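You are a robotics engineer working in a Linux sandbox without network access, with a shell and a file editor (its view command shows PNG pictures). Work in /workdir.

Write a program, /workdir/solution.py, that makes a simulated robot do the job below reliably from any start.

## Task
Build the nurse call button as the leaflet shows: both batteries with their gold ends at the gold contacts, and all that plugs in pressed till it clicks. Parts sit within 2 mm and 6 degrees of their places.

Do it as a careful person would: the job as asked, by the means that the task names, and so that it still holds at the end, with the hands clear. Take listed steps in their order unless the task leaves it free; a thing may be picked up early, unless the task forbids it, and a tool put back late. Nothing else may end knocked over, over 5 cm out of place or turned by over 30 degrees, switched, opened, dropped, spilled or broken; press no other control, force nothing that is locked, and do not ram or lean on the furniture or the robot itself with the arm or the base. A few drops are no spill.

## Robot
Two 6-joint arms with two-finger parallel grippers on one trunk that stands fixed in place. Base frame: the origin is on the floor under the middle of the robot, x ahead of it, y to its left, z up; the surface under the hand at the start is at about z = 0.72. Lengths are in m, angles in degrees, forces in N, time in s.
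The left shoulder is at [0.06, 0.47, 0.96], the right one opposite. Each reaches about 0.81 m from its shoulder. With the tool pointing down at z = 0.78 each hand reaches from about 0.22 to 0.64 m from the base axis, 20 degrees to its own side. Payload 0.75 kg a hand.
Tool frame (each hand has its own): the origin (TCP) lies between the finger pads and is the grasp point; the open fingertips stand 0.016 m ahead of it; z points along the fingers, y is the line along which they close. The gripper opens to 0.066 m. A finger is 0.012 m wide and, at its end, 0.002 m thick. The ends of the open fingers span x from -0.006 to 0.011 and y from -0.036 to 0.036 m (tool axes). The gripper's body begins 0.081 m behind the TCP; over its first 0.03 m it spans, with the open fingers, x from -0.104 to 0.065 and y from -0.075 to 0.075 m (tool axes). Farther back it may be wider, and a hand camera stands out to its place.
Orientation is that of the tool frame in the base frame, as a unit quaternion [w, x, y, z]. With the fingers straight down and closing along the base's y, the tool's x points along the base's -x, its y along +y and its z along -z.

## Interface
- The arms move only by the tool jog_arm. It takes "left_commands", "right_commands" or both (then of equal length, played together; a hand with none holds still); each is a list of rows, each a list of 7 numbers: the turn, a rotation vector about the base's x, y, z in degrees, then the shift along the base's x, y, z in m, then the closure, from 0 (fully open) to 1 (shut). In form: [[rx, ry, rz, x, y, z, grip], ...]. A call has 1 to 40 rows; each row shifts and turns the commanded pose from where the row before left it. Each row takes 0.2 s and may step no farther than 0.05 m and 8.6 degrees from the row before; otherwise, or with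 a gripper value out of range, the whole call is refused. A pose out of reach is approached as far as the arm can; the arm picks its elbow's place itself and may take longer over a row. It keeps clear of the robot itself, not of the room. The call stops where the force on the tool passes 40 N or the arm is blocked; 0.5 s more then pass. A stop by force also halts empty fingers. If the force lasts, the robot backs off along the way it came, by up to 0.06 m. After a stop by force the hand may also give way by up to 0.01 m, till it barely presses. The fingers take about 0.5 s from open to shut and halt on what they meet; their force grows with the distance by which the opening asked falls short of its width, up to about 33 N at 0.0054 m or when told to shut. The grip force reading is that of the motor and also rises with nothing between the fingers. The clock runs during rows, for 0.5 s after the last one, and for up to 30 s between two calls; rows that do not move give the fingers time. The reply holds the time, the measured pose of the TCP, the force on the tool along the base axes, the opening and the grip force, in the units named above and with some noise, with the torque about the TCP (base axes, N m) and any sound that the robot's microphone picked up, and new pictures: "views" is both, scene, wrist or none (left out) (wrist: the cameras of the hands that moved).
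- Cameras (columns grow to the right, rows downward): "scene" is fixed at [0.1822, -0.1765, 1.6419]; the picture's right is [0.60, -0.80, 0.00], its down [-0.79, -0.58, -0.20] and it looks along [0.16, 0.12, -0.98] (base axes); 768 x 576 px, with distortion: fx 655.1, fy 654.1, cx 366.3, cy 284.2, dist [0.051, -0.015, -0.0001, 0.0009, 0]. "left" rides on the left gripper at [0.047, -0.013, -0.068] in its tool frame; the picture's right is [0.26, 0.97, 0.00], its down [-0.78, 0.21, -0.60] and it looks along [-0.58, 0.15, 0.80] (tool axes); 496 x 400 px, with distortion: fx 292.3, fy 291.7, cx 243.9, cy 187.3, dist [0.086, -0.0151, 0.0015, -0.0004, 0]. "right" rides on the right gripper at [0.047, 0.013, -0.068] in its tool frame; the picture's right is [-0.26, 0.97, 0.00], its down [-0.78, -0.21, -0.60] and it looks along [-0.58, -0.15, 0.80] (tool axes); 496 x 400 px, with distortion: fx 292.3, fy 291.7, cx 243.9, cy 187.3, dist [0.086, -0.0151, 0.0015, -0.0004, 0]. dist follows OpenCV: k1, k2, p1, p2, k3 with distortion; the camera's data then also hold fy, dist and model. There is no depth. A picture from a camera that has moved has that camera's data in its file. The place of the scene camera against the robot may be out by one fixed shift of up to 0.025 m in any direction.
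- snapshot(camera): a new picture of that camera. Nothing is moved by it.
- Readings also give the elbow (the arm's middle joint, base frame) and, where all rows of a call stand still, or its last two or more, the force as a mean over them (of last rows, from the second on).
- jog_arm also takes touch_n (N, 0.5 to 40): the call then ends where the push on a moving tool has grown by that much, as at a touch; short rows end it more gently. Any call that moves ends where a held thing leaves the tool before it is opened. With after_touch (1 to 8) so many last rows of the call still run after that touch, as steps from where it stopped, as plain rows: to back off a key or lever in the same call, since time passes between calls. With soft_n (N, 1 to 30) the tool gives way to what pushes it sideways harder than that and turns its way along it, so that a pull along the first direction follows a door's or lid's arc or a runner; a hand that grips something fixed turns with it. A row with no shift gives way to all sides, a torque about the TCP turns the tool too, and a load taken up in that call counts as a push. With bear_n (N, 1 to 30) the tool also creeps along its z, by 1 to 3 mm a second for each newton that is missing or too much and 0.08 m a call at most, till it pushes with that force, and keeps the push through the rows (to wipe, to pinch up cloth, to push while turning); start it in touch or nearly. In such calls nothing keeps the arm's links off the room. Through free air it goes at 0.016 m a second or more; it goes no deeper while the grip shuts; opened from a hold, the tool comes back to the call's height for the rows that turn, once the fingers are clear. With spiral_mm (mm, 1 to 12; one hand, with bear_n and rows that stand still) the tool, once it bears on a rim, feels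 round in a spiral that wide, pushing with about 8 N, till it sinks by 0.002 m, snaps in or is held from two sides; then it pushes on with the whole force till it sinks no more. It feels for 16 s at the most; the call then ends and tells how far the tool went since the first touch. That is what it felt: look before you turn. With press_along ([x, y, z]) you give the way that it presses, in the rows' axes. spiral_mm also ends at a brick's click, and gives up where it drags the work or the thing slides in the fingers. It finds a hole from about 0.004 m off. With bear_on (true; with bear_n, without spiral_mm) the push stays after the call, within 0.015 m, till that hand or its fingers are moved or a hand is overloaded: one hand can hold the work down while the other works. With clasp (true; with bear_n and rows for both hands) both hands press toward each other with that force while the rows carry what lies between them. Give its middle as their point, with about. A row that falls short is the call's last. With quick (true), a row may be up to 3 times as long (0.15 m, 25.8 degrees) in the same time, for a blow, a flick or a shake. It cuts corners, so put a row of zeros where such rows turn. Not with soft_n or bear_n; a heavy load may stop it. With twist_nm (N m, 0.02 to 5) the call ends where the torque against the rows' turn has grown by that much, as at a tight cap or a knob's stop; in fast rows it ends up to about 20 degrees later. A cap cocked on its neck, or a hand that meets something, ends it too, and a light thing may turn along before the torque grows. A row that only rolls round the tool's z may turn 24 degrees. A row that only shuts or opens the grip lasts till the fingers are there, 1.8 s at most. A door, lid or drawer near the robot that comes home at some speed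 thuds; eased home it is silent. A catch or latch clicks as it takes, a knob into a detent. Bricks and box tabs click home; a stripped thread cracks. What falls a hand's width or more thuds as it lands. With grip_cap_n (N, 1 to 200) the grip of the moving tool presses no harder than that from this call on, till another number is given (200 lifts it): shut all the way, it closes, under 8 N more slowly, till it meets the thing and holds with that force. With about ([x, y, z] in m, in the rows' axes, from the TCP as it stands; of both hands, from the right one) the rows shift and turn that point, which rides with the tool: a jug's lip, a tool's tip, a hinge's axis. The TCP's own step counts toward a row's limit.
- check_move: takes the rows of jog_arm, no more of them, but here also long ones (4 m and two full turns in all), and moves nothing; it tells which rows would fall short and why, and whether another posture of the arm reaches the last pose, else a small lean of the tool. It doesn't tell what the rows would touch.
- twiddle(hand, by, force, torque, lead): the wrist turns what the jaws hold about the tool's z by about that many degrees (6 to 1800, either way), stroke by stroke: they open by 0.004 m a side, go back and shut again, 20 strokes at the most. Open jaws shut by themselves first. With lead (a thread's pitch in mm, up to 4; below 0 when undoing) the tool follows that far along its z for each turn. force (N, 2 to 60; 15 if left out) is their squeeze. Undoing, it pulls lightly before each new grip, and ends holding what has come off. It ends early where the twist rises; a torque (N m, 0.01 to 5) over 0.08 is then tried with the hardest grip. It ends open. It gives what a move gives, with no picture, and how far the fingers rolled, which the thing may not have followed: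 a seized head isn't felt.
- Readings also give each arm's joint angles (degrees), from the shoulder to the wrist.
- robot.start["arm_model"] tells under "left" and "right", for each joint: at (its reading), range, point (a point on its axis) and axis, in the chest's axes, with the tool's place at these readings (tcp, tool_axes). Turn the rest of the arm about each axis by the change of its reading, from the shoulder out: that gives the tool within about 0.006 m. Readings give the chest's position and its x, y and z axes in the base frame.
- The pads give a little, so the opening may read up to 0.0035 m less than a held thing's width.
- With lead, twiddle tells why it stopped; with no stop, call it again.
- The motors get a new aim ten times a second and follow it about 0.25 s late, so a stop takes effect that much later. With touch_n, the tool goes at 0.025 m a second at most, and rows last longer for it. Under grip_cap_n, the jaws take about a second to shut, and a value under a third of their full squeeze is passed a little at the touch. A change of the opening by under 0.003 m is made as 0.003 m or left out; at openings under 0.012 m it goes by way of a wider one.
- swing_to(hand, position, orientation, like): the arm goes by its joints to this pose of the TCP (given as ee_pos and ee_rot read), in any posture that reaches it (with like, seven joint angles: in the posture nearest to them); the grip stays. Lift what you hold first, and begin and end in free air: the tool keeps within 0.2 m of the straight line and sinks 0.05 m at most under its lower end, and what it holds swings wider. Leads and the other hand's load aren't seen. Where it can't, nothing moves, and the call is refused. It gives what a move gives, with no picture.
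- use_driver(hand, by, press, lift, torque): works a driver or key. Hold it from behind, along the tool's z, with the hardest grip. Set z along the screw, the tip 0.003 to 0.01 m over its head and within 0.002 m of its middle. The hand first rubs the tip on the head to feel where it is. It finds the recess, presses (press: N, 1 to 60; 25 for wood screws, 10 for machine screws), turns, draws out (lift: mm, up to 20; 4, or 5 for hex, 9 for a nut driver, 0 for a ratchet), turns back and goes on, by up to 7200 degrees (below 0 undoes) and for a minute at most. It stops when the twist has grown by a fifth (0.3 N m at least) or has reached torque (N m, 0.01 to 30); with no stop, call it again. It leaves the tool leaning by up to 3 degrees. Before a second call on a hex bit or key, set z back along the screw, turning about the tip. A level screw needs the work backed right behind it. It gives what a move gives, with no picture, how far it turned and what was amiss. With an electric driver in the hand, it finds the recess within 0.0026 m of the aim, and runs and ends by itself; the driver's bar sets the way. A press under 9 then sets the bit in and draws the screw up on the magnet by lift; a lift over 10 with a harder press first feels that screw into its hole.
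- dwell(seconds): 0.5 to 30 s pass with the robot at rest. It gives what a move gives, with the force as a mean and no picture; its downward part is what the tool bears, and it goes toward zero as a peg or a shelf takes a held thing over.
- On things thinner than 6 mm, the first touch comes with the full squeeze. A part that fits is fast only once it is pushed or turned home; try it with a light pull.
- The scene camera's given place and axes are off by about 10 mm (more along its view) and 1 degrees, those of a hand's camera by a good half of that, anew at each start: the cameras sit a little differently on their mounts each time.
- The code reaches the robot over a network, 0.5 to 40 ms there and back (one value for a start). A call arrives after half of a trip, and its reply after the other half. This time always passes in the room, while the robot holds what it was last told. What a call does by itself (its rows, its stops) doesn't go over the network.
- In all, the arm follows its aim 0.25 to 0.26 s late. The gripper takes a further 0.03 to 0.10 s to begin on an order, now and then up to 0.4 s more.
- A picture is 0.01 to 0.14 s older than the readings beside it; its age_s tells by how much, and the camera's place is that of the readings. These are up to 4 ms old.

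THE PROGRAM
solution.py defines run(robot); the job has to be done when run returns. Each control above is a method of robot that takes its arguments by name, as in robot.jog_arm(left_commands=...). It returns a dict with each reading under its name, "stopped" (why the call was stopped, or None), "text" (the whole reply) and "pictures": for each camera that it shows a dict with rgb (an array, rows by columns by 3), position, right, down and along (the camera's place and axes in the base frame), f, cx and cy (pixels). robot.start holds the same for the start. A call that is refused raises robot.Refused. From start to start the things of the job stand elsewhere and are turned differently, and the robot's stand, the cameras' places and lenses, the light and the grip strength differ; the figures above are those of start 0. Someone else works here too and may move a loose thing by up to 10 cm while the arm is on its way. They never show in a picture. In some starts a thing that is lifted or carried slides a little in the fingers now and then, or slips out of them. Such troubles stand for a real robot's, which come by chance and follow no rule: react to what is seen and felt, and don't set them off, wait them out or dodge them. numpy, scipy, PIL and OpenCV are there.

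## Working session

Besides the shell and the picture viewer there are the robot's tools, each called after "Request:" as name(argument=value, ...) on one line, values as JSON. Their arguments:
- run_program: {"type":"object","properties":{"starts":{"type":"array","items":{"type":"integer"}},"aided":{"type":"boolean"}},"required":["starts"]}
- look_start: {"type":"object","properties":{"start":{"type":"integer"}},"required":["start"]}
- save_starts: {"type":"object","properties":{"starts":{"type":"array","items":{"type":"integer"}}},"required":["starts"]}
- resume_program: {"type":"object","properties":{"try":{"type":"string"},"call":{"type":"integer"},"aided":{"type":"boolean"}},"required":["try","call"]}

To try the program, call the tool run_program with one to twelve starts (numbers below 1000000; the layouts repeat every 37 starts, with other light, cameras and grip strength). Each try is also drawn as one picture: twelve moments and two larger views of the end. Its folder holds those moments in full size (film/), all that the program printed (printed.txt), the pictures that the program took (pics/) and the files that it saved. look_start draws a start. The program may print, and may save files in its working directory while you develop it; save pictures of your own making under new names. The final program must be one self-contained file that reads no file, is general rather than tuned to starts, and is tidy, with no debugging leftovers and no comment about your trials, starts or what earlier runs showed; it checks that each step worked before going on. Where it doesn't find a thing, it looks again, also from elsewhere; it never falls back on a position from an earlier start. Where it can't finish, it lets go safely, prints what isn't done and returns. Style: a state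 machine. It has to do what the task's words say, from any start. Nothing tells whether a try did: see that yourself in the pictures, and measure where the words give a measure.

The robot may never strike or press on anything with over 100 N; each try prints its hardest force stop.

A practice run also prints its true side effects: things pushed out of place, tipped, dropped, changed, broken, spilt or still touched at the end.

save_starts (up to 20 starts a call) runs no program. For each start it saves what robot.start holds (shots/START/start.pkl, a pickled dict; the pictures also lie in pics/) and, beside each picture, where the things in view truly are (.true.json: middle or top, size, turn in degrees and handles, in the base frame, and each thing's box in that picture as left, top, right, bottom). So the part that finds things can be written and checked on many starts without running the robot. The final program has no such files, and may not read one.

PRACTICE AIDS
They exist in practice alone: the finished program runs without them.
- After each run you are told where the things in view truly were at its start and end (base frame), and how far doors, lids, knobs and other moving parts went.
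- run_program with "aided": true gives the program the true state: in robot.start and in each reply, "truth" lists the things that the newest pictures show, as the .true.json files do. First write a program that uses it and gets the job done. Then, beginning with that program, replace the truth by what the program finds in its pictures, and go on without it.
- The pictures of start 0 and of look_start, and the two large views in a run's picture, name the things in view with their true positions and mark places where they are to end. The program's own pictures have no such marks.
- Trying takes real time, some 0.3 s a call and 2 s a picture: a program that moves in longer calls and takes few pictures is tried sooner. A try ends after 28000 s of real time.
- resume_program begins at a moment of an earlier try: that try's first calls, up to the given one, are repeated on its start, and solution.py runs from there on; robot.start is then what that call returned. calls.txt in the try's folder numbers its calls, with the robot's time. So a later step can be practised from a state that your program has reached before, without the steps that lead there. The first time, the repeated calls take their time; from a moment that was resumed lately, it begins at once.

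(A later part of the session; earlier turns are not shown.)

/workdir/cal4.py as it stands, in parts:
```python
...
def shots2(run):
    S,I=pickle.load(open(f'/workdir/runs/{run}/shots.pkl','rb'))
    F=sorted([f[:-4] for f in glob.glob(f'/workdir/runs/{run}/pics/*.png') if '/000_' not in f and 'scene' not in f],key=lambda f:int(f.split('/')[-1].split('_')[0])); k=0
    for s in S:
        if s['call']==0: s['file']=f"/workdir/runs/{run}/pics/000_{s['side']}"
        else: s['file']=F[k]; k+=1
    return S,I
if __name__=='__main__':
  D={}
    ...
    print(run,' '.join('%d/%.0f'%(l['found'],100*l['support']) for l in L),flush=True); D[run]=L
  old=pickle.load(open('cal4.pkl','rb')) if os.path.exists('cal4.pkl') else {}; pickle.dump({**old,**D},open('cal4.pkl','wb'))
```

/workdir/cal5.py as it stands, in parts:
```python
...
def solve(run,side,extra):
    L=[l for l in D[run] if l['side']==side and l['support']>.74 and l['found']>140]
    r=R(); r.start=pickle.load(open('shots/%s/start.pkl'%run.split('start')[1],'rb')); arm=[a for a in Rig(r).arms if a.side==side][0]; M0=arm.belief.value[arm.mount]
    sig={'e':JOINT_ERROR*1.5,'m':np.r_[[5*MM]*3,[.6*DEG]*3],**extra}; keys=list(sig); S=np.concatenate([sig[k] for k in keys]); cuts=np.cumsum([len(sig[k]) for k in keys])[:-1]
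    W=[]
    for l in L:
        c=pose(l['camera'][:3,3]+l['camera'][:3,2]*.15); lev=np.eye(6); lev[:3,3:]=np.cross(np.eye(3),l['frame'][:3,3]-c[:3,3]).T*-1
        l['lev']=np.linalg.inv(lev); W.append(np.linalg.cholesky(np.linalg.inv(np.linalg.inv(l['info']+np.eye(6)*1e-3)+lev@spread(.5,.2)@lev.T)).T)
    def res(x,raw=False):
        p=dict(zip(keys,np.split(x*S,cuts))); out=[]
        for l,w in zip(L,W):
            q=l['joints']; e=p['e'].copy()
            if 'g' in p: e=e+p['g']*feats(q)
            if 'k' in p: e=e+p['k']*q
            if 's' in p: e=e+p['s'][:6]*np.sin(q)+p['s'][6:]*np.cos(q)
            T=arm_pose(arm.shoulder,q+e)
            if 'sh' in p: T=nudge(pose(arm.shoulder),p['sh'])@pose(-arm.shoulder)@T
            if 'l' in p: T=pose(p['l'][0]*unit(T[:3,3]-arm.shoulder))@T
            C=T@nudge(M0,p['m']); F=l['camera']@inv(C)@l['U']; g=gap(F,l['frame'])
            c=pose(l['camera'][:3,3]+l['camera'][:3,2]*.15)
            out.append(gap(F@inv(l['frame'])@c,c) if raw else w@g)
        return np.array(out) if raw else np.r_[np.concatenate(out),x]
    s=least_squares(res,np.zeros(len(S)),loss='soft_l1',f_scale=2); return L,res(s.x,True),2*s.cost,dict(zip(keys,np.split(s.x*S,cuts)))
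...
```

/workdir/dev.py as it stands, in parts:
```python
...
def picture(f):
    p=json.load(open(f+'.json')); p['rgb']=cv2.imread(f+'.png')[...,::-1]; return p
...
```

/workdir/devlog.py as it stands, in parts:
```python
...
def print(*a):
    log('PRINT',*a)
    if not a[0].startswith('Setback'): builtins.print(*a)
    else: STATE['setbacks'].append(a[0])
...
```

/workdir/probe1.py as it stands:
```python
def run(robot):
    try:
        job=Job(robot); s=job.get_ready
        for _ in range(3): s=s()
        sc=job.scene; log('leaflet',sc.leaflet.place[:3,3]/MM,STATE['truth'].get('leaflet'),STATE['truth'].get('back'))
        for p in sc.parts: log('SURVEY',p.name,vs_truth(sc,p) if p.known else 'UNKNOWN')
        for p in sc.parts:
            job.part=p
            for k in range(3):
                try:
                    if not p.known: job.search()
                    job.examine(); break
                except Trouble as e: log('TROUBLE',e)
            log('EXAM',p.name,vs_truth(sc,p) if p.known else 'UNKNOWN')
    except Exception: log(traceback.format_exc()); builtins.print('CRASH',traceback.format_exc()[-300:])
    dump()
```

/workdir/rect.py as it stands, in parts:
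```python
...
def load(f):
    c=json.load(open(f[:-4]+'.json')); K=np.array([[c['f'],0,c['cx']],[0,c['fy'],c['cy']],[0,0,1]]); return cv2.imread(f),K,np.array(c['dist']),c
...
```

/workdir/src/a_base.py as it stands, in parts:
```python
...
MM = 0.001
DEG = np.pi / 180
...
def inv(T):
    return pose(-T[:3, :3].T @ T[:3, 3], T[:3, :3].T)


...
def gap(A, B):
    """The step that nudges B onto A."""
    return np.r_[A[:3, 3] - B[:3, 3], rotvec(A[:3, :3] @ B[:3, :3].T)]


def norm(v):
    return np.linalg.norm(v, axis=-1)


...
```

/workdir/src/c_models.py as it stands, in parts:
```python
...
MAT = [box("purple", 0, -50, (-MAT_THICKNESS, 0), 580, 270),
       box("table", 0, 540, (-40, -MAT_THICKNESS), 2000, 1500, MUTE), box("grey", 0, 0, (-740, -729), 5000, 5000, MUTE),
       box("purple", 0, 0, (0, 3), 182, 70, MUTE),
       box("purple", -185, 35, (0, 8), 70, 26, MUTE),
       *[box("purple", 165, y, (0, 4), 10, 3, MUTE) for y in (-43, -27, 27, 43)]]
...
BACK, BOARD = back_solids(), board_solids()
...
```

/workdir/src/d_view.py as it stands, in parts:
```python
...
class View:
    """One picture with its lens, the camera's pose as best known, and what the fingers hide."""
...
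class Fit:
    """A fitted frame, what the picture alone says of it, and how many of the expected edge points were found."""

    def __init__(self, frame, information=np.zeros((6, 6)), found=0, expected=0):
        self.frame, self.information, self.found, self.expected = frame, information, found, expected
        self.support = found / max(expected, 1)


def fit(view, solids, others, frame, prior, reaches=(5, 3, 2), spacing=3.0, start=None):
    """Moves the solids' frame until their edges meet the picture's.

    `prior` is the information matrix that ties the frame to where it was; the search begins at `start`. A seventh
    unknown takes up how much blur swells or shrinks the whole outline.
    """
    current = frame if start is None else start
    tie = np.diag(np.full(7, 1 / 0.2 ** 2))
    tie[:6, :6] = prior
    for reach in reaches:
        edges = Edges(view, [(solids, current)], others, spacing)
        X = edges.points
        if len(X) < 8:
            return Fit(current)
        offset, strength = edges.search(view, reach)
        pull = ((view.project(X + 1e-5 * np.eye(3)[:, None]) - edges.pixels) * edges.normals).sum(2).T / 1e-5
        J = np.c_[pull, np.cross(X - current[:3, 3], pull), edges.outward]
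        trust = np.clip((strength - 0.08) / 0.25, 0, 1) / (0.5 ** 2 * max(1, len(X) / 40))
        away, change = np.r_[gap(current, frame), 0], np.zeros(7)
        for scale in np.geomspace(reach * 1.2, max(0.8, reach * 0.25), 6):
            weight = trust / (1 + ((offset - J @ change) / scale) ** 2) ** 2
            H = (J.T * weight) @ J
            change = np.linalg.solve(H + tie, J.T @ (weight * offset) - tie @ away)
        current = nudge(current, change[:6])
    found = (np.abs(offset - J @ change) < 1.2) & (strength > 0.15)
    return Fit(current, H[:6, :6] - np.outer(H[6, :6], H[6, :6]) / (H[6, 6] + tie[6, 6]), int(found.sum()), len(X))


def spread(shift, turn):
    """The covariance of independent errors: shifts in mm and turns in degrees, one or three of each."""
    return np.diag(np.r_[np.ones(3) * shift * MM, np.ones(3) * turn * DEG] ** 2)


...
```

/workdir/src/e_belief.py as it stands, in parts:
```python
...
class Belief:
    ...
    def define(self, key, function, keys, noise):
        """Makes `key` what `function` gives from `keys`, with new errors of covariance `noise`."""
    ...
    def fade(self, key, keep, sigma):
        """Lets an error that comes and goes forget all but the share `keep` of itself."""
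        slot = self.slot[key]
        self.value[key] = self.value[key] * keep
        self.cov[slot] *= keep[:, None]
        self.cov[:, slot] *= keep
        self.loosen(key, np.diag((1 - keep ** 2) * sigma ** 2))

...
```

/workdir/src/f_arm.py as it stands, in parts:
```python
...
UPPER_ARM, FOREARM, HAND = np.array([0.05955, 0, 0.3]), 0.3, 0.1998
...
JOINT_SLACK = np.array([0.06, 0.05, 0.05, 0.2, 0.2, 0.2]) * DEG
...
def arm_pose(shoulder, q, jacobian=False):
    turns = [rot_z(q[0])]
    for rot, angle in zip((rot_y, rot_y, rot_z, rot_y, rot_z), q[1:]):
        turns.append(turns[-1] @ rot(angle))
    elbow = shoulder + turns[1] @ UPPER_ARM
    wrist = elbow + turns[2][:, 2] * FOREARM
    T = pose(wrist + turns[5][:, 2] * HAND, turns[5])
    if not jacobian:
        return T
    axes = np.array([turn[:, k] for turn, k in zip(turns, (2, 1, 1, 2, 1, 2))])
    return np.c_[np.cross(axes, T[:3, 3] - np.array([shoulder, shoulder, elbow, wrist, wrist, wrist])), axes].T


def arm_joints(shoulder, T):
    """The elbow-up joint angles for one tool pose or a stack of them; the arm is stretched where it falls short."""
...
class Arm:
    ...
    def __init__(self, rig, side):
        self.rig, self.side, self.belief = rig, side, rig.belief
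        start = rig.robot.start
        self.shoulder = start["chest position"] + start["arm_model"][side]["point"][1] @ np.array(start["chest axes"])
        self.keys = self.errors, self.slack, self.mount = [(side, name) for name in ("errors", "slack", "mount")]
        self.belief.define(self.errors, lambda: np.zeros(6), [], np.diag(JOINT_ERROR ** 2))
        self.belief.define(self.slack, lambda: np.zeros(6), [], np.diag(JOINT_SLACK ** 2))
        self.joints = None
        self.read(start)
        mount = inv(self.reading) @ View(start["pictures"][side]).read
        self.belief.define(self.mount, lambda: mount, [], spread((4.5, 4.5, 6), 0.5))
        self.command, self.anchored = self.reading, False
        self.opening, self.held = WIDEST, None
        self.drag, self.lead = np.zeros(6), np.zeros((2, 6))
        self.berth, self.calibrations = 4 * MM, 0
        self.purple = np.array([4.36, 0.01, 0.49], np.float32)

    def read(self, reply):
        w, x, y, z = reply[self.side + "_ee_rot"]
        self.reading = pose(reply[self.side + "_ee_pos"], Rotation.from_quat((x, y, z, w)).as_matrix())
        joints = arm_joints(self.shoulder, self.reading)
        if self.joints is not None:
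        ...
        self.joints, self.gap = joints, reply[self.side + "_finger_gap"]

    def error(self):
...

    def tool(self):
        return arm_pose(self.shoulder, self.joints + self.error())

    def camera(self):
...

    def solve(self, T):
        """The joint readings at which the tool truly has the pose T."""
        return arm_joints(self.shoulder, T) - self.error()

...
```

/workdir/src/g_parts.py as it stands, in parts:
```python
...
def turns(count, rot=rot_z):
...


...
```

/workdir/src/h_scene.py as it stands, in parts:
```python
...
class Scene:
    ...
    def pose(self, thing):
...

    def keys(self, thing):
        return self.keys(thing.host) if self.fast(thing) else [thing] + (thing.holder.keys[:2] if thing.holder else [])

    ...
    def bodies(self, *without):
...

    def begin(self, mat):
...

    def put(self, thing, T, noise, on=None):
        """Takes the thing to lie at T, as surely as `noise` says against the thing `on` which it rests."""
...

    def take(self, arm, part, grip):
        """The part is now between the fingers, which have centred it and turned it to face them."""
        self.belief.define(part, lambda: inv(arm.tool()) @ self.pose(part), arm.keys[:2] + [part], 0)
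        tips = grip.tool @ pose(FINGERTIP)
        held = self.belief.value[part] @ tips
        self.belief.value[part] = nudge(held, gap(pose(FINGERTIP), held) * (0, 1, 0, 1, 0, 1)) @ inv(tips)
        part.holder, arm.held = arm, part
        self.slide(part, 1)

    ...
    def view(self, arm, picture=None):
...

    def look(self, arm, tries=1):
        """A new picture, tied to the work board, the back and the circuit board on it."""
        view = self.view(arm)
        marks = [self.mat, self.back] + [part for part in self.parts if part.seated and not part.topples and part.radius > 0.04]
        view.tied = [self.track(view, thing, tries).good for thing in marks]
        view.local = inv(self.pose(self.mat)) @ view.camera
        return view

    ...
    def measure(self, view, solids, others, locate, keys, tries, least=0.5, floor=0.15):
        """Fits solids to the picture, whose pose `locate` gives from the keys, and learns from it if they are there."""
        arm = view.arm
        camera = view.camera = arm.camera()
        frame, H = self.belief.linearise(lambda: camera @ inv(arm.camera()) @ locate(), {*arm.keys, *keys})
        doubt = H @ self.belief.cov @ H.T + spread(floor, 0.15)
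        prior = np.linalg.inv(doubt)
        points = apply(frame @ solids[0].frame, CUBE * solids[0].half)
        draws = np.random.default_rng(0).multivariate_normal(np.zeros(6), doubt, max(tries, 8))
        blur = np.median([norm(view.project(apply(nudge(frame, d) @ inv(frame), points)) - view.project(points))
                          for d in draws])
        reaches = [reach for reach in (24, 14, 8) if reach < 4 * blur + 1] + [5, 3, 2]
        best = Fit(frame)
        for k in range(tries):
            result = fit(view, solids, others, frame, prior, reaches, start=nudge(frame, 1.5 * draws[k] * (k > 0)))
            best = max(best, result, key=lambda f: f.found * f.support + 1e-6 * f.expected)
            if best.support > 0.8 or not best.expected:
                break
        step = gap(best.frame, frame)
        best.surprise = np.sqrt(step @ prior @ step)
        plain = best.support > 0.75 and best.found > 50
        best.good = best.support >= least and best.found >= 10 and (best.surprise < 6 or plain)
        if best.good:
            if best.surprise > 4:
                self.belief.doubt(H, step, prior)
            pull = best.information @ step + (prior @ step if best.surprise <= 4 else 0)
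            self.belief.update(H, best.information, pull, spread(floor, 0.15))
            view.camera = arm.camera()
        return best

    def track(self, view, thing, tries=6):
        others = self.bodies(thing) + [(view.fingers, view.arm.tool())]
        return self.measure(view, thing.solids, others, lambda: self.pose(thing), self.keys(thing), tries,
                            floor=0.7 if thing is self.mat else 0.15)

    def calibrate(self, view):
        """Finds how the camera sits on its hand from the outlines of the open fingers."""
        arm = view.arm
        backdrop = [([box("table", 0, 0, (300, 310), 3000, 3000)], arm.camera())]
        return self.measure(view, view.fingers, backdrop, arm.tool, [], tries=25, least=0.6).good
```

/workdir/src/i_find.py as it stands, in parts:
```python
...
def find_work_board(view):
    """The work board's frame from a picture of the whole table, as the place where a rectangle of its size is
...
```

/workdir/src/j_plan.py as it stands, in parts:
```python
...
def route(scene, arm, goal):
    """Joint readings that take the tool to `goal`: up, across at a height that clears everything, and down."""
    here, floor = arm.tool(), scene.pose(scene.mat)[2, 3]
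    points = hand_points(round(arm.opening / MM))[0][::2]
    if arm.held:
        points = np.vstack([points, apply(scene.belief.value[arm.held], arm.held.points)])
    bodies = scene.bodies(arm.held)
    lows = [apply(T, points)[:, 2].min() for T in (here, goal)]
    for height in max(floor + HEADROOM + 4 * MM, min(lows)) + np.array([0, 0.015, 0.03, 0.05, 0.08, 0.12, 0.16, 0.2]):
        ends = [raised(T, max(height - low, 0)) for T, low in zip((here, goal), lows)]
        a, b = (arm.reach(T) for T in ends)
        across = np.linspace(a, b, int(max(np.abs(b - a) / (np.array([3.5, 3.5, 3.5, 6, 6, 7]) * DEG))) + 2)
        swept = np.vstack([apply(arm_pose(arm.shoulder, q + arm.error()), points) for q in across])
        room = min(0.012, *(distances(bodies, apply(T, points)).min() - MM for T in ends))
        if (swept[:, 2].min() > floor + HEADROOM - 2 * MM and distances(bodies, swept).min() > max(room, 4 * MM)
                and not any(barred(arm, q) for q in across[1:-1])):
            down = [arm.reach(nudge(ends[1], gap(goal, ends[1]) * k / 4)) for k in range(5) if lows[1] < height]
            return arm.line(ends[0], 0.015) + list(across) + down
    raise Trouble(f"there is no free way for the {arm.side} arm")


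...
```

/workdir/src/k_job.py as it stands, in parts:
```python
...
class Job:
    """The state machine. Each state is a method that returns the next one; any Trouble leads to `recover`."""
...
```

View /workdir/v/a.png

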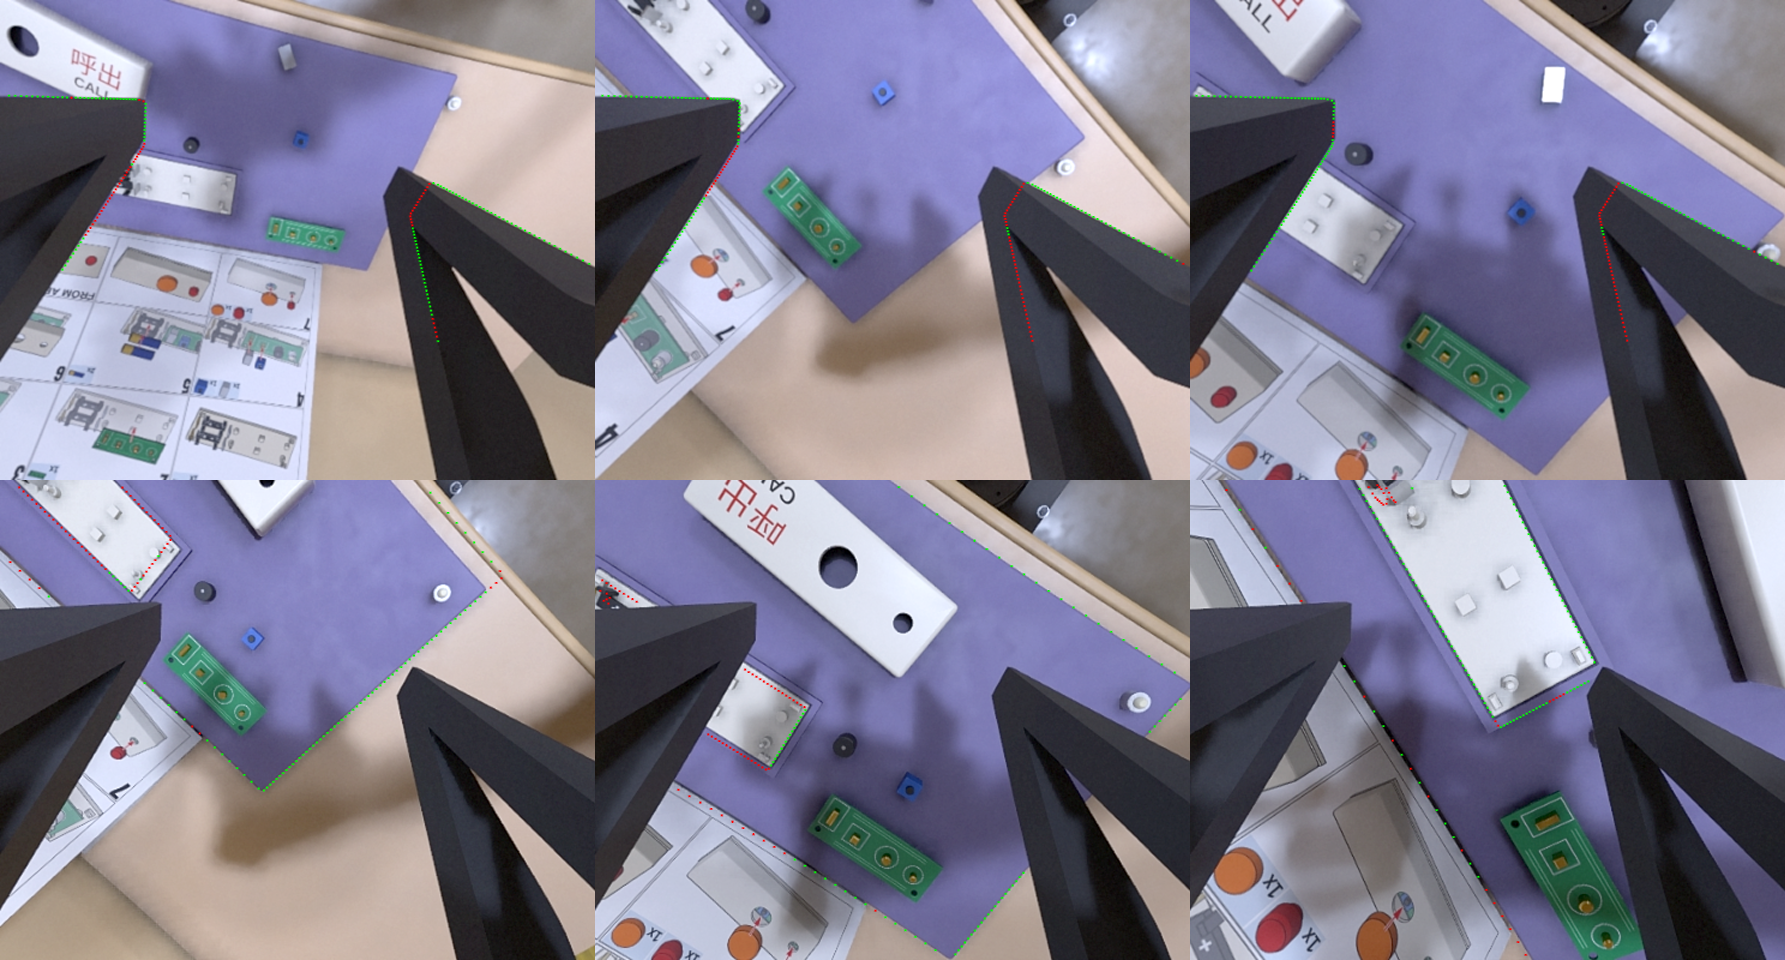

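```bash
cd /workdir && cat > ed.py <<'E'
def sub(f,a,b,n=1):
    f='/workdir/'+(f if '/' in f or f.endswith('devlog.py') else 'src/'+f); s=open(f).read(); assert s.count(a)>=1,(f,a); assert n is None or s.count(a)==n,(f,a,s.count(a)); open(f,'w').write(s.replace(a,b))
E
python3 - <<'E'
from ed import sub
sub('d_view.py','''    """A fitted frame, what the picture alone says of it, and how many of the expected edge points were found."""

    def __init__(self, frame, information=np.zeros((6, 6)), found=0, expected=0):
        self.frame, self.information, self.found, self.expected = frame, information, found, expected
        self.support = found / max(expected, 1)
''','''    """A fitted frame, what the picture alone says of it, and how strongly each expected edge point was found."""

    def __init__(self, frame, information=np.zeros((6, 6)), strengths=np.zeros(0)):
        self.frame, self.information = frame, information
        self.found, self.expected = int((strengths > 0.15).sum()), len(strengths)
        self.support = self.found / max(self.expected, 1)
        self.merit = np.minimum(strengths, 0.7).sum() * self.support + 1e-6 * self.expected
''')
sub('d_view.py','''    found = (np.abs(offset - J @ change) < 1.2) & (strength > 0.15)
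    return Fit(current, H[:6, :6] - np.outer(H[6, :6], H[6, :6]) / (H[6, 6] + tie[6, 6]), int(found.sum()), len(X))
''','''    information = H[:6, :6] - np.outer(H[6, :6], H[6, :6]) / (H[6, 6] + tie[6, 6])
    return Fit(current, information, strength * (np.abs(offset - J @ change) < 1.2))
''')
sub('h_scene.py','''            best = max(best, result, key=lambda f: f.found * f.support + 1e-6 * f.expected)
            if best.support > 0.8 or not best.expected:
                break
''','''            best = max(best, result, key=lambda option: option.merit)
            if k >= blur - 4 and (best.support > 0.8 or not best.expected):
                break
''')
sub('h_scene.py','''        others = self.bodies(thing) + [(view.fingers, view.arm.tool())]
        return self.measure(view, thing.solids, others, lambda: self.pose(thing), self.keys(thing), tries,
                            floor=0.7 if thing is self.mat else 0.15)
''','''        solids, own, floor = (MAT + BACK[:1], self.back, 0.8) if thing is self.mat else (thing.solids, thing, 0.15)
        others = self.bodies(thing, own) + [(view.fingers, view.arm.tool())]
        return self.measure(view, solids, others, lambda: self.pose(thing), self.keys(thing), tries, floor=floor)
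''')
sub('h_scene.py','tries=25, least=0.6','tries=40, least=0.75')
sub('h_scene.py','thing.holder.keys[:2]','thing.holder.keys[:-1]')
sub('h_scene.py','arm.keys[:2]','arm.keys[:-1]')
sub('h_scene.py','def look(self, arm, tries=1):','def look(self, arm, tries=3):')
sub('f_arm.py','''        self.keys = self.errors, self.slack, self.mount = [(side, name) for name in ("errors", "slack", "mount")]
''','''        self.keys = [(side, name) for name in ("stand", "errors", "slack", "mount")]
        self.stand, self.errors, self.slack, self.mount = self.keys
        self.belief.define(self.stand, lambda: pose(self.shoulder), [], spread((2.5, 2, 1.5), (0.2, 0.25, 0.1)))
''')
sub('f_arm.py','''    def tool(self):
        return arm_pose(self.shoulder, self.joints + self.error())
''','''    def tool(self, joints=None):
        """Where the tool truly is, or would be at other joint readings."""
        return self.belief.value[self.stand] @ arm_pose(0, (self.joints if joints is None else joints) + self.error())
''')
sub('f_arm.py','return arm_joints(self.shoulder, T) - self.error()','return arm_joints(0, inv(self.belief.value[self.stand]) @ T) - self.error()')
sub('f_arm.py','''    elbow = shoulder + turns[1] @ UPPER_ARM''','''    elbow = shoulder + turns[1] @ UPPER_ARM''')
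sub('j_plan.py','arm_pose(arm.shoulder, q + arm.error())','arm.tool(q)')
E
cat > replay.py <<'E'
from cal4 import *
D=pickle.load(open('cal4.pkl','rb'))
class R: pass
def replay(run,verbose=False):
    S,I=shots2(run); r=R(); r.start=pickle.load(open('shots/%s/start.pkl'%run.split('start')[1],'rb')); job=Job(r); sc=job.scene; arms={a.side:a for a in job.rig.arms}; M0={k:sc.belief.value[a.mount] for k,a in arms.items()}
    for k,a in arms.items(): sc.view(a,r.start['pictures'][k])
    sc.begin(find_work_board(View(r.start['pictures']['scene']))); out=[]; sur=[]; M={l['n']:l for l in D[run]}; E=[]
    _t=sc.track
    def track(*a,**k):
        f=_t(*a,**k)
        if f.expected>15: sur.append((f.surprise,f.good))
        return f
    sc.track=track
    for n,s in enumerate(S):
        if n<2: continue
        a=arms[s['side']]; sc.belief.fade(a.slack,np.exp(-np.abs(s['joints']-a.joints)/(12*DEG)),JOINT_SLACK); a.joints,a.gap=s['joints'],s['gap']
        job.rig.call=lambda *x,**k:{'pictures':{a.side:picture(s['file'])}}
        l=M[n]; c=pose((0,0,.15)); true=inv(l['frame'])@l['camera']@c; pre=gap(inv(sc.pose(sc.mat))@a.camera()@c,true)
        v=sc.look(a,30 if n<8 else 4); post=gap(v.local@c,true)
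        for i,T in S[n]['poses'].items():
            if i in (3,10) and not sc.things[i].known and n>7: sc.put(sc.things[i],sc.pose(sc.mat)@inv(S[n]['poses'][0])@T,spread(1,1))
        if l['found']>140 and l['support']>.8: out.append('%.0f>%.0f'%(norm(pre[:3])/MM,norm(post[:3])/MM)); E.append((norm(pre[:3]),norm(post[:3])) if n>7 else (np.nan,np.nan))
    s=np.array(sur); print(run,' '.join(out),'| rms',np.sqrt(np.nanmean(np.array(E)**2,0))/MM,'surprise>4:',(s[:,0]>4).sum(),'bad',(s[:,1]==0).sum(),'of',len(s))
    if verbose:
        for k,a in arms.items(): print('    ',k,gap(sc.belief.value[a.mount],M0[k])/np.repeat([MM,DEG],3),a.calibrations)
if __name__=='__main__':
    for run in sys.argv[1:] or D: replay(run,True)
E
time python3 replay.py
```

```text
012_start7 15>1 5>1 6>2 1>1 1>1 2>2 7>3 4>2 2>1 3>1 1>0 1>1 1>1 2>1 1>1 2>2 2>2 1>1 2>2 | rms [2.65 1.64] surprise>4: 3 bad 1 of 46
     left [-4.97  7.24 14.87 -0.47 -0.06 -0.41] 3
     right [ 2.23 -0.36 -5.69  0.16 -0.15 -0.11] 3
013_start1 34>4 5>1 2>1 3>1 4>1 2>2 1>0 4>2 1>1 0>1 3>3 2>2 1>1 2>2 1>1 1>1 0>1 1>1 1>1 | rms [1.84 1.52] surprise>4: 1 bad 0 of 64
     left [-3.42  2.96  4.18 -0.47 -0.08 -0.55] 3
     right [ 2.6   6.74 -0.89 -0.19  0.16  0.14] 3
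013_start29 26>0 4>1 7>1 17>0 2>1 2>2 2>2 2>3 3>3 3>2 1>1 2>2 1>1 2>1 1>2 1>1 | rms [1.98 1.87] surprise>4: 4 bad 0 of 35
     left [-1.67  1.55  0.57 -0.2   0.82 -0.36] 3
     right [ 1.39  2.88 -8.85  0.31 -0.3   0.27] 3
013_start33 26>1 2>1 2>1 21>3 5>1 3>1 2>2 1>1 1>1 1>1 1>1 2>2 1>2 1>2 2>3 1>1 2>2 2>1 1>1 2>2 2>1 1>1 1>0 1>1 1>1 | rms [1.42 1.39] surprise>4: 0 bad 0 of 59
     left [ 6.18 -2.29 -9.98  0.31 -0.33 -0.2 ] 3
     right [-1.65  2.96  2.99  0.66 -0.37  0.44] 3
013_start15 20>1 3>1 4>1 7>3 0>1 1>1 2>2 1>1 1>1 0>1 2>1 1>1 1>1 1>1 1>1 1>2 4>4 1>2 5>5 2>1 1>1 1>1 1>1 1>5 4>2 2>1 | rms [2.11 2.14] surprise>4: 4 bad 2 of 62
     left [ 9.09  3.4   1.06  0.29  0.   -0.41] 3
     right [-3.83 -3.63 11.49 -0.28 -0.01 -0.03] 3
013_start26 41>1 7>2 0>1 12>3 1>1 1>2 1>2 1>1 1>1 1>1 1>1 2>2 1>1 1>1 2>2 3>3 1>2 2>2 5>0 1>1 | rms [1.97 1.55] surprise>4: 3 bad 2 of 60
     left [-3.11  6.38 -1.98 -0.15 -0.6  -0.54] 3
     right [-4.34 -3.05 13.02 -0.18  0.07  0.34] 3
real	0m24.181s
user	0m24.188s
sys	0m0.172s
```

```bash
cd /workdir && ls && wc -l src/*.py devlog.py probe1.py && cat src/a_base.py src/b_shapes.py
```

```text
an1.py
an2.py
an3.py
cal1.pkl
cal1.py
cal2.py
cal3.pkl
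cal3.py
cal4.pkl
cal4.py
cal5.py
col.pkl
crop.py
dev.py
devlog.py
dims.py
ed.py
exp1.py
exp2.py
exp3.py
kin.py
lib0.py
lib1.py
mont.py
parts.pkl
pics
plot.py
probe1.py
rect.py
replay.py
runs
shots
solution.py
src
start0
t.py
t2.py
t3.py
truth.py
v
   75 src/a_base.py
  172 src/b_shapes.py
   85 src/c_models.py
  198 src/d_view.py
   62 src/e_belief.py
  233 src/f_arm.py
   73 src/g_parts.py
  140 src/h_scene.py
  206 src/i_find.py
  217 src/j_plan.py
  341 src/k_job.py
   79 devlog.py
   16 probe1.py
 1897 total
import functools
import itertools

import cv2
import numpy as np
from scipy.spatial.transform import Rotation

MM = 0.001
DEG = np.pi / 180
UP = np.array([0.0, 0.0, 1.0])


# ---------------------------------------------------------------- poses (4 x 4 matrices)

def pose(place=(0, 0, 0), turn=None):
    T = np.eye(4)
    T[:3, 3] = place
    if turn is not None:
        T[:3, :3] = turn
    return T


def rotation(vector):
    return cv2.Rodrigues(np.asarray(vector, float))[0]


def rot_x(angle):
    return rotation((angle, 0, 0))


def rot_y(angle):
    return rotation((0, angle, 0))


def rot_z(angle):
    return rotation((0, 0, angle))


def rotvec(R):
    return Rotation.from_matrix(R[:3, :3]).as_rotvec()


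def inv(T):
    return pose(-T[:3, :3].T @ T[:3, 3], T[:3, :3].T)


def apply(T, points):
    return np.asarray(points) @ T[:3, :3].T + T[:3, 3]


def nudge(T, step):
    """T shifted by step[:3] and turned about its own origin by step[3:], in the outer frame's axes."""
    return pose(T[:3, 3] + step[:3], rotation(step[3:]) @ T[:3, :3])


def raised(T, height):
    return pose(T[:3, 3] + UP * height, T[:3, :3])


def gap(A, B):
    """The step that nudges B onto A."""
    return np.r_[A[:3, 3] - B[:3, 3], rotvec(A[:3, :3] @ B[:3, :3].T)]


def norm(v):
    return np.linalg.norm(v, axis=-1)


def unit(v):
    return v / np.maximum(np.linalg.norm(v, axis=-1, keepdims=True), 1e-12)


def tilt(T):
    """The angle between a pose's z and the vertical."""
    return np.arccos(np.clip(T[..., 2, 2], -1, 1))


# ---------------------------------------------------------------- shapes

# Each paint's usual colour, then its tints against the work board's: the least and most brightness, red against
# green with its spread, blue against yellow with its spread.
COLOURS = {
    "purple": ((84, 78, 142), (-1.3, 0.6, 0.00, 0.045, 0.00, 0.07)),
    "table": ((160, 130, 118), (-1.2, 1.0, 0.10, 0.035, -0.63, 0.07)),
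    "white": ((165, 166, 182), (-0.4, 1.4, -0.04, 0.05, -0.35, 0.10)),
    "cream": ((160, 155, 145), (-0.5, 1.2, -0.02, 0.06, -0.48, 0.11)),
    "grey": ((95, 95, 104), (-1.2, 1.5, -0.03, 0.06, -0.38, 0.12)),
    "black": ((26, 26, 33), (-4.0, -0.7, -0.05, 0.07, -0.28, 0.11)),
    "hole": ((30, 30, 45), (-4.0, -0.3, -0.03, 0.30, -0.30, 0.30)),
    "green": ((22, 92, 60), (-1.5, 0.5, -0.95, 0.28, -0.29, 0.15)),
    "gold": ((125, 92, 22), (-1.3, 0.9, 0.24, 0.10, -1.50, 0.30)),
    "blue": ((22, 50, 140), (-1.6, 0.5, -0.45, 0.18, 0.58, 0.22)),
    "red": ((140, 20, 28), (-1.9, 0.3, 1.45, 0.40, -1.10, 0.32)),
    "orange": ((175, 78, 18), (-1.4, 0.5, 0.67, 0.14, -1.85, 0.42)),
}
PAINT = {name: k for k, name in enumerate(COLOURS)}
LOG_COLOUR = np.log(np.array([colour for colour, _ in COLOURS.values()]) + 12)
TINTS = np.array([tint for _, tint in COLOURS.values()], np.float32)
BOX, CYLINDER, BALL = range(3)
PLAIN, MUTE, DRAWN, HOLLOW, SHINY = range(5)
CUBE = np.array([(x, y, z) for x in (-1, 1) for y in (-1, 1) for z in (-1, 1)], float)
FACES = [np.flatnonzero(CUBE[:, axis] == side) for axis in range(3) for side in (-1, 1)]
EDGES = [(*np.intersect1d(FACES[f], FACES[g]), f, g) for f in range(6) for g in range(f // 2 * 2 + 2, 6)]


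class Solid:
    """A box (tapered if `corners` are given), an upright cylinder or an ellipsoid, given in mm.

    The style tells how it shows: PLAIN by its outline, MUTE too faintly to be tracked, DRAWN as a thin printed
    line, HOLLOW as the dark opening of a hole, SHINY by all its edges with any contrast.
    """

    def __init__(self, kind, colour, centre, size, style=PLAIN, turn=None, corners=CUBE):
        self.kind, self.paint, self.style, self.corners = kind, PAINT[colour], style, corners
        self.frame = pose(np.array(centre) * MM, turn)
        self.half = np.array(size) * MM / 2
        faces = np.array([corners[face] for face in {BOX: FACES, CYLINDER: FACES[4:], BALL: FACES[4:]}[kind]])
        normals = unit(np.cross(faces[:, 1] - faces[:, 0], faces[:, 2] - faces[:, 0]))
        self.normals = normals * np.sign((normals * (faces[:, 0] - corners.mean(0))).sum(1))[:, None]
        self.levels = (self.normals * faces[:, 0]).sum(1)


def box(colour, x, y, z, length, width, style=PLAIN):
    return Solid(BOX, colour, (x, y, (z[0] + z[1]) / 2), (length, width, z[1] - z[0]), style)


def disc(colour, x, y, z, diameter, style=PLAIN):
    return Solid(CYLINDER, colour, (x, y, (z[0] + z[1]) / 2), (diameter, diameter, z[1] - z[0]), style)


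def dome(colour, z, height, diameter):
    return Solid(BALL, colour, (0, 0, z), (diameter, diameter, 2 * height))


def wedge(colour, corners, style=PLAIN):
    low, high = corners.min(0), corners.max(0)
    return Solid(BOX, colour, (low + high) / 2, high - low, style, corners=(2 * corners - low - high) / (high - low))


def outline(solid, eye, spacing):
    """Points and tangents, in the solid's unit coordinates, on the edges and limbs that `eye` may see."""
    eye = apply(inv(solid.frame), eye) / solid.half
    front = solid.normals @ eye > solid.levels
    points, tangents = [np.zeros((0, 3))], [np.zeros((0, 3))]

    def steps(length):
        n = int(np.clip(length / spacing, 1, 60))
        return (np.arange(n)[:, None] + 0.5) / n

    def add_line(start, way):
        length = norm(way * solid.half)
        if length > 1.2 * MM:
            points.append(start + steps(length) * way)
            tangents.append(np.broadcast_to(way, points[-1].shape))

    if solid.kind == BOX:
        for a, b, f, g in EDGES:
            if front[f] != front[g] or (solid.style == SHINY and front[f]):
                add_line(solid.corners[a], solid.corners[b] - solid.corners[a])
        return np.vstack(points), np.vstack(tangents)
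    angle = 2 * np.pi * steps(max(2 * np.pi * solid.half[0], 10 * spacing))
    ring, rim = np.c_[np.cos(angle), np.sin(angle), 0 * angle], np.c_[-np.sin(angle), np.cos(angle), 0 * angle]
    if solid.kind == BALL:
        far = norm(eye)
        side = unit(np.cross(eye, np.eye(3)[np.argmin(np.abs(eye))]))
        plane = np.array([side, np.cross(eye / far, side), eye / far])
        return ring @ plane * np.sqrt(1 - far ** -2) + eye / far ** 2, rim @ plane
    for end, seen in zip((-1, 1), front):
        keep = ((ring @ eye > 1) != seen) != (solid.style == HOLLOW)
        points.append(ring[keep] + end * UP)
        tangents.append(rim[keep])
    far = norm(eye[:2])
    if far > 1 and solid.style != HOLLOW:
        for a in np.arctan2(eye[1], eye[0]) + np.array([-1, 1]) * np.arccos(1 / far):
            add_line(np.array([np.cos(a), np.sin(a), -1]), 2 * UP)
    return np.vstack(points), np.vstack(tangents)


def cast(bodies, eye, rays):
    """For each unit ray from `eye`: how far the first solid is, its paint and its body's number.

    A body is a list of solids with a pose.
    """
    depth = np.full(len(rays), np.inf)
    paint, owner = np.full(len(rays), -1), np.full(len(rays), -1)
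    for number, (solids, T) in enumerate(bodies):
        for solid in solids:
            frame = T @ solid.frame
            to_centre = frame[:3, 3] - eye
            near = np.flatnonzero(to_centre @ to_centre - (rays @ to_centre) ** 2 < solid.half @ solid.half)
            if solid.style == DRAWN or not len(near):
                continue
            o = -to_centre @ frame[:3, :3] / solid.half
            d = rays[near] @ frame[:3, :3] / solid.half + 1e-9
            slope = solid.normals @ d.T
            meet = (solid.levels - solid.normals @ o)[:, None] / slope
            enter, leave = np.where(slope < 0, meet, 0).max(0), np.where(slope > 0, meet, np.inf).min(0)
            if solid.kind != BOX:
                o, d = o[:solid.kind + 1], d[:, :solid.kind + 1]
                a, b = (d * d).sum(1), d @ o
                root = np.sqrt(np.maximum(b * b - a * (o @ o - 1), 0))
                first, last = (-b - root) / a, (-b + root) / a
                if solid.style == HOLLOW:
                    leave = np.where((first < enter) & (last > leave), leave, 0)
                else:
                    enter, leave = np.maximum(enter, first), np.minimum(leave, last)
            hit = (enter < leave) & (enter < depth[near])
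            depth[near[hit]], paint[near[hit]], owner[near[hit]] = enter[hit], solid.paint, number
    return depth, paint, owner


def distances(bodies, points, within=0.02):
    """How far each point is from the bodies, negative inside; exact up to `within`."""
    result = np.full(len(points), within)
    low, high = points.min(0) - within, points.max(0) + within
    for solids, T in bodies:
        for solid in solids:
            frame = T @ solid.frame
            extent = np.abs(frame[:3, :3]) @ solid.half
            if solid.style in (DRAWN, HOLLOW) or (frame[:3, 3] + extent < low).any() or (frame[:3, 3] - extent > high).any():
                continue
            p = np.abs((points - frame[:3, 3]) @ frame[:3, :3])
            if solid.kind == BALL:
                far = norm(p / solid.half)
                result = np.minimum(result, (far - 1) * far / np.maximum(norm(p / solid.half ** 2), 1e-9))
                continue
            out = p - solid.half if solid.kind == BOX else np.c_[norm(p[:, :2]), p[:, 2]] - solid.half[1:]
            result = np.minimum(result, norm(np.maximum(out, 0)) + np.minimum(out.max(1), 0))
    return result


def skin(solids, spacing):
    """Points spread over the solids' surfaces."""
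    points = []
    for solid in solids:
        if solid.style in (DRAWN, HOLLOW):
            continue
        grid = np.meshgrid(*[np.linspace(-1, 1, int(2 * half / spacing) + 2) for half in solid.half])
        p = np.stack(grid, -1).reshape(-1, 3)
        p = p[np.abs(p).max(1) == 1]
        if solid.kind == BOX:
            p = ((1 + p[:, None] * CUBE) / 2).prod(2) @ solid.corners
        else:
            bent = p[:, :solid.kind + 1]
            bent[:] = unit(bent) * np.abs(bent).max(1, keepdims=True)
        points.append(apply(solid.frame, p * solid.half))
    return np.vstack(points)
```

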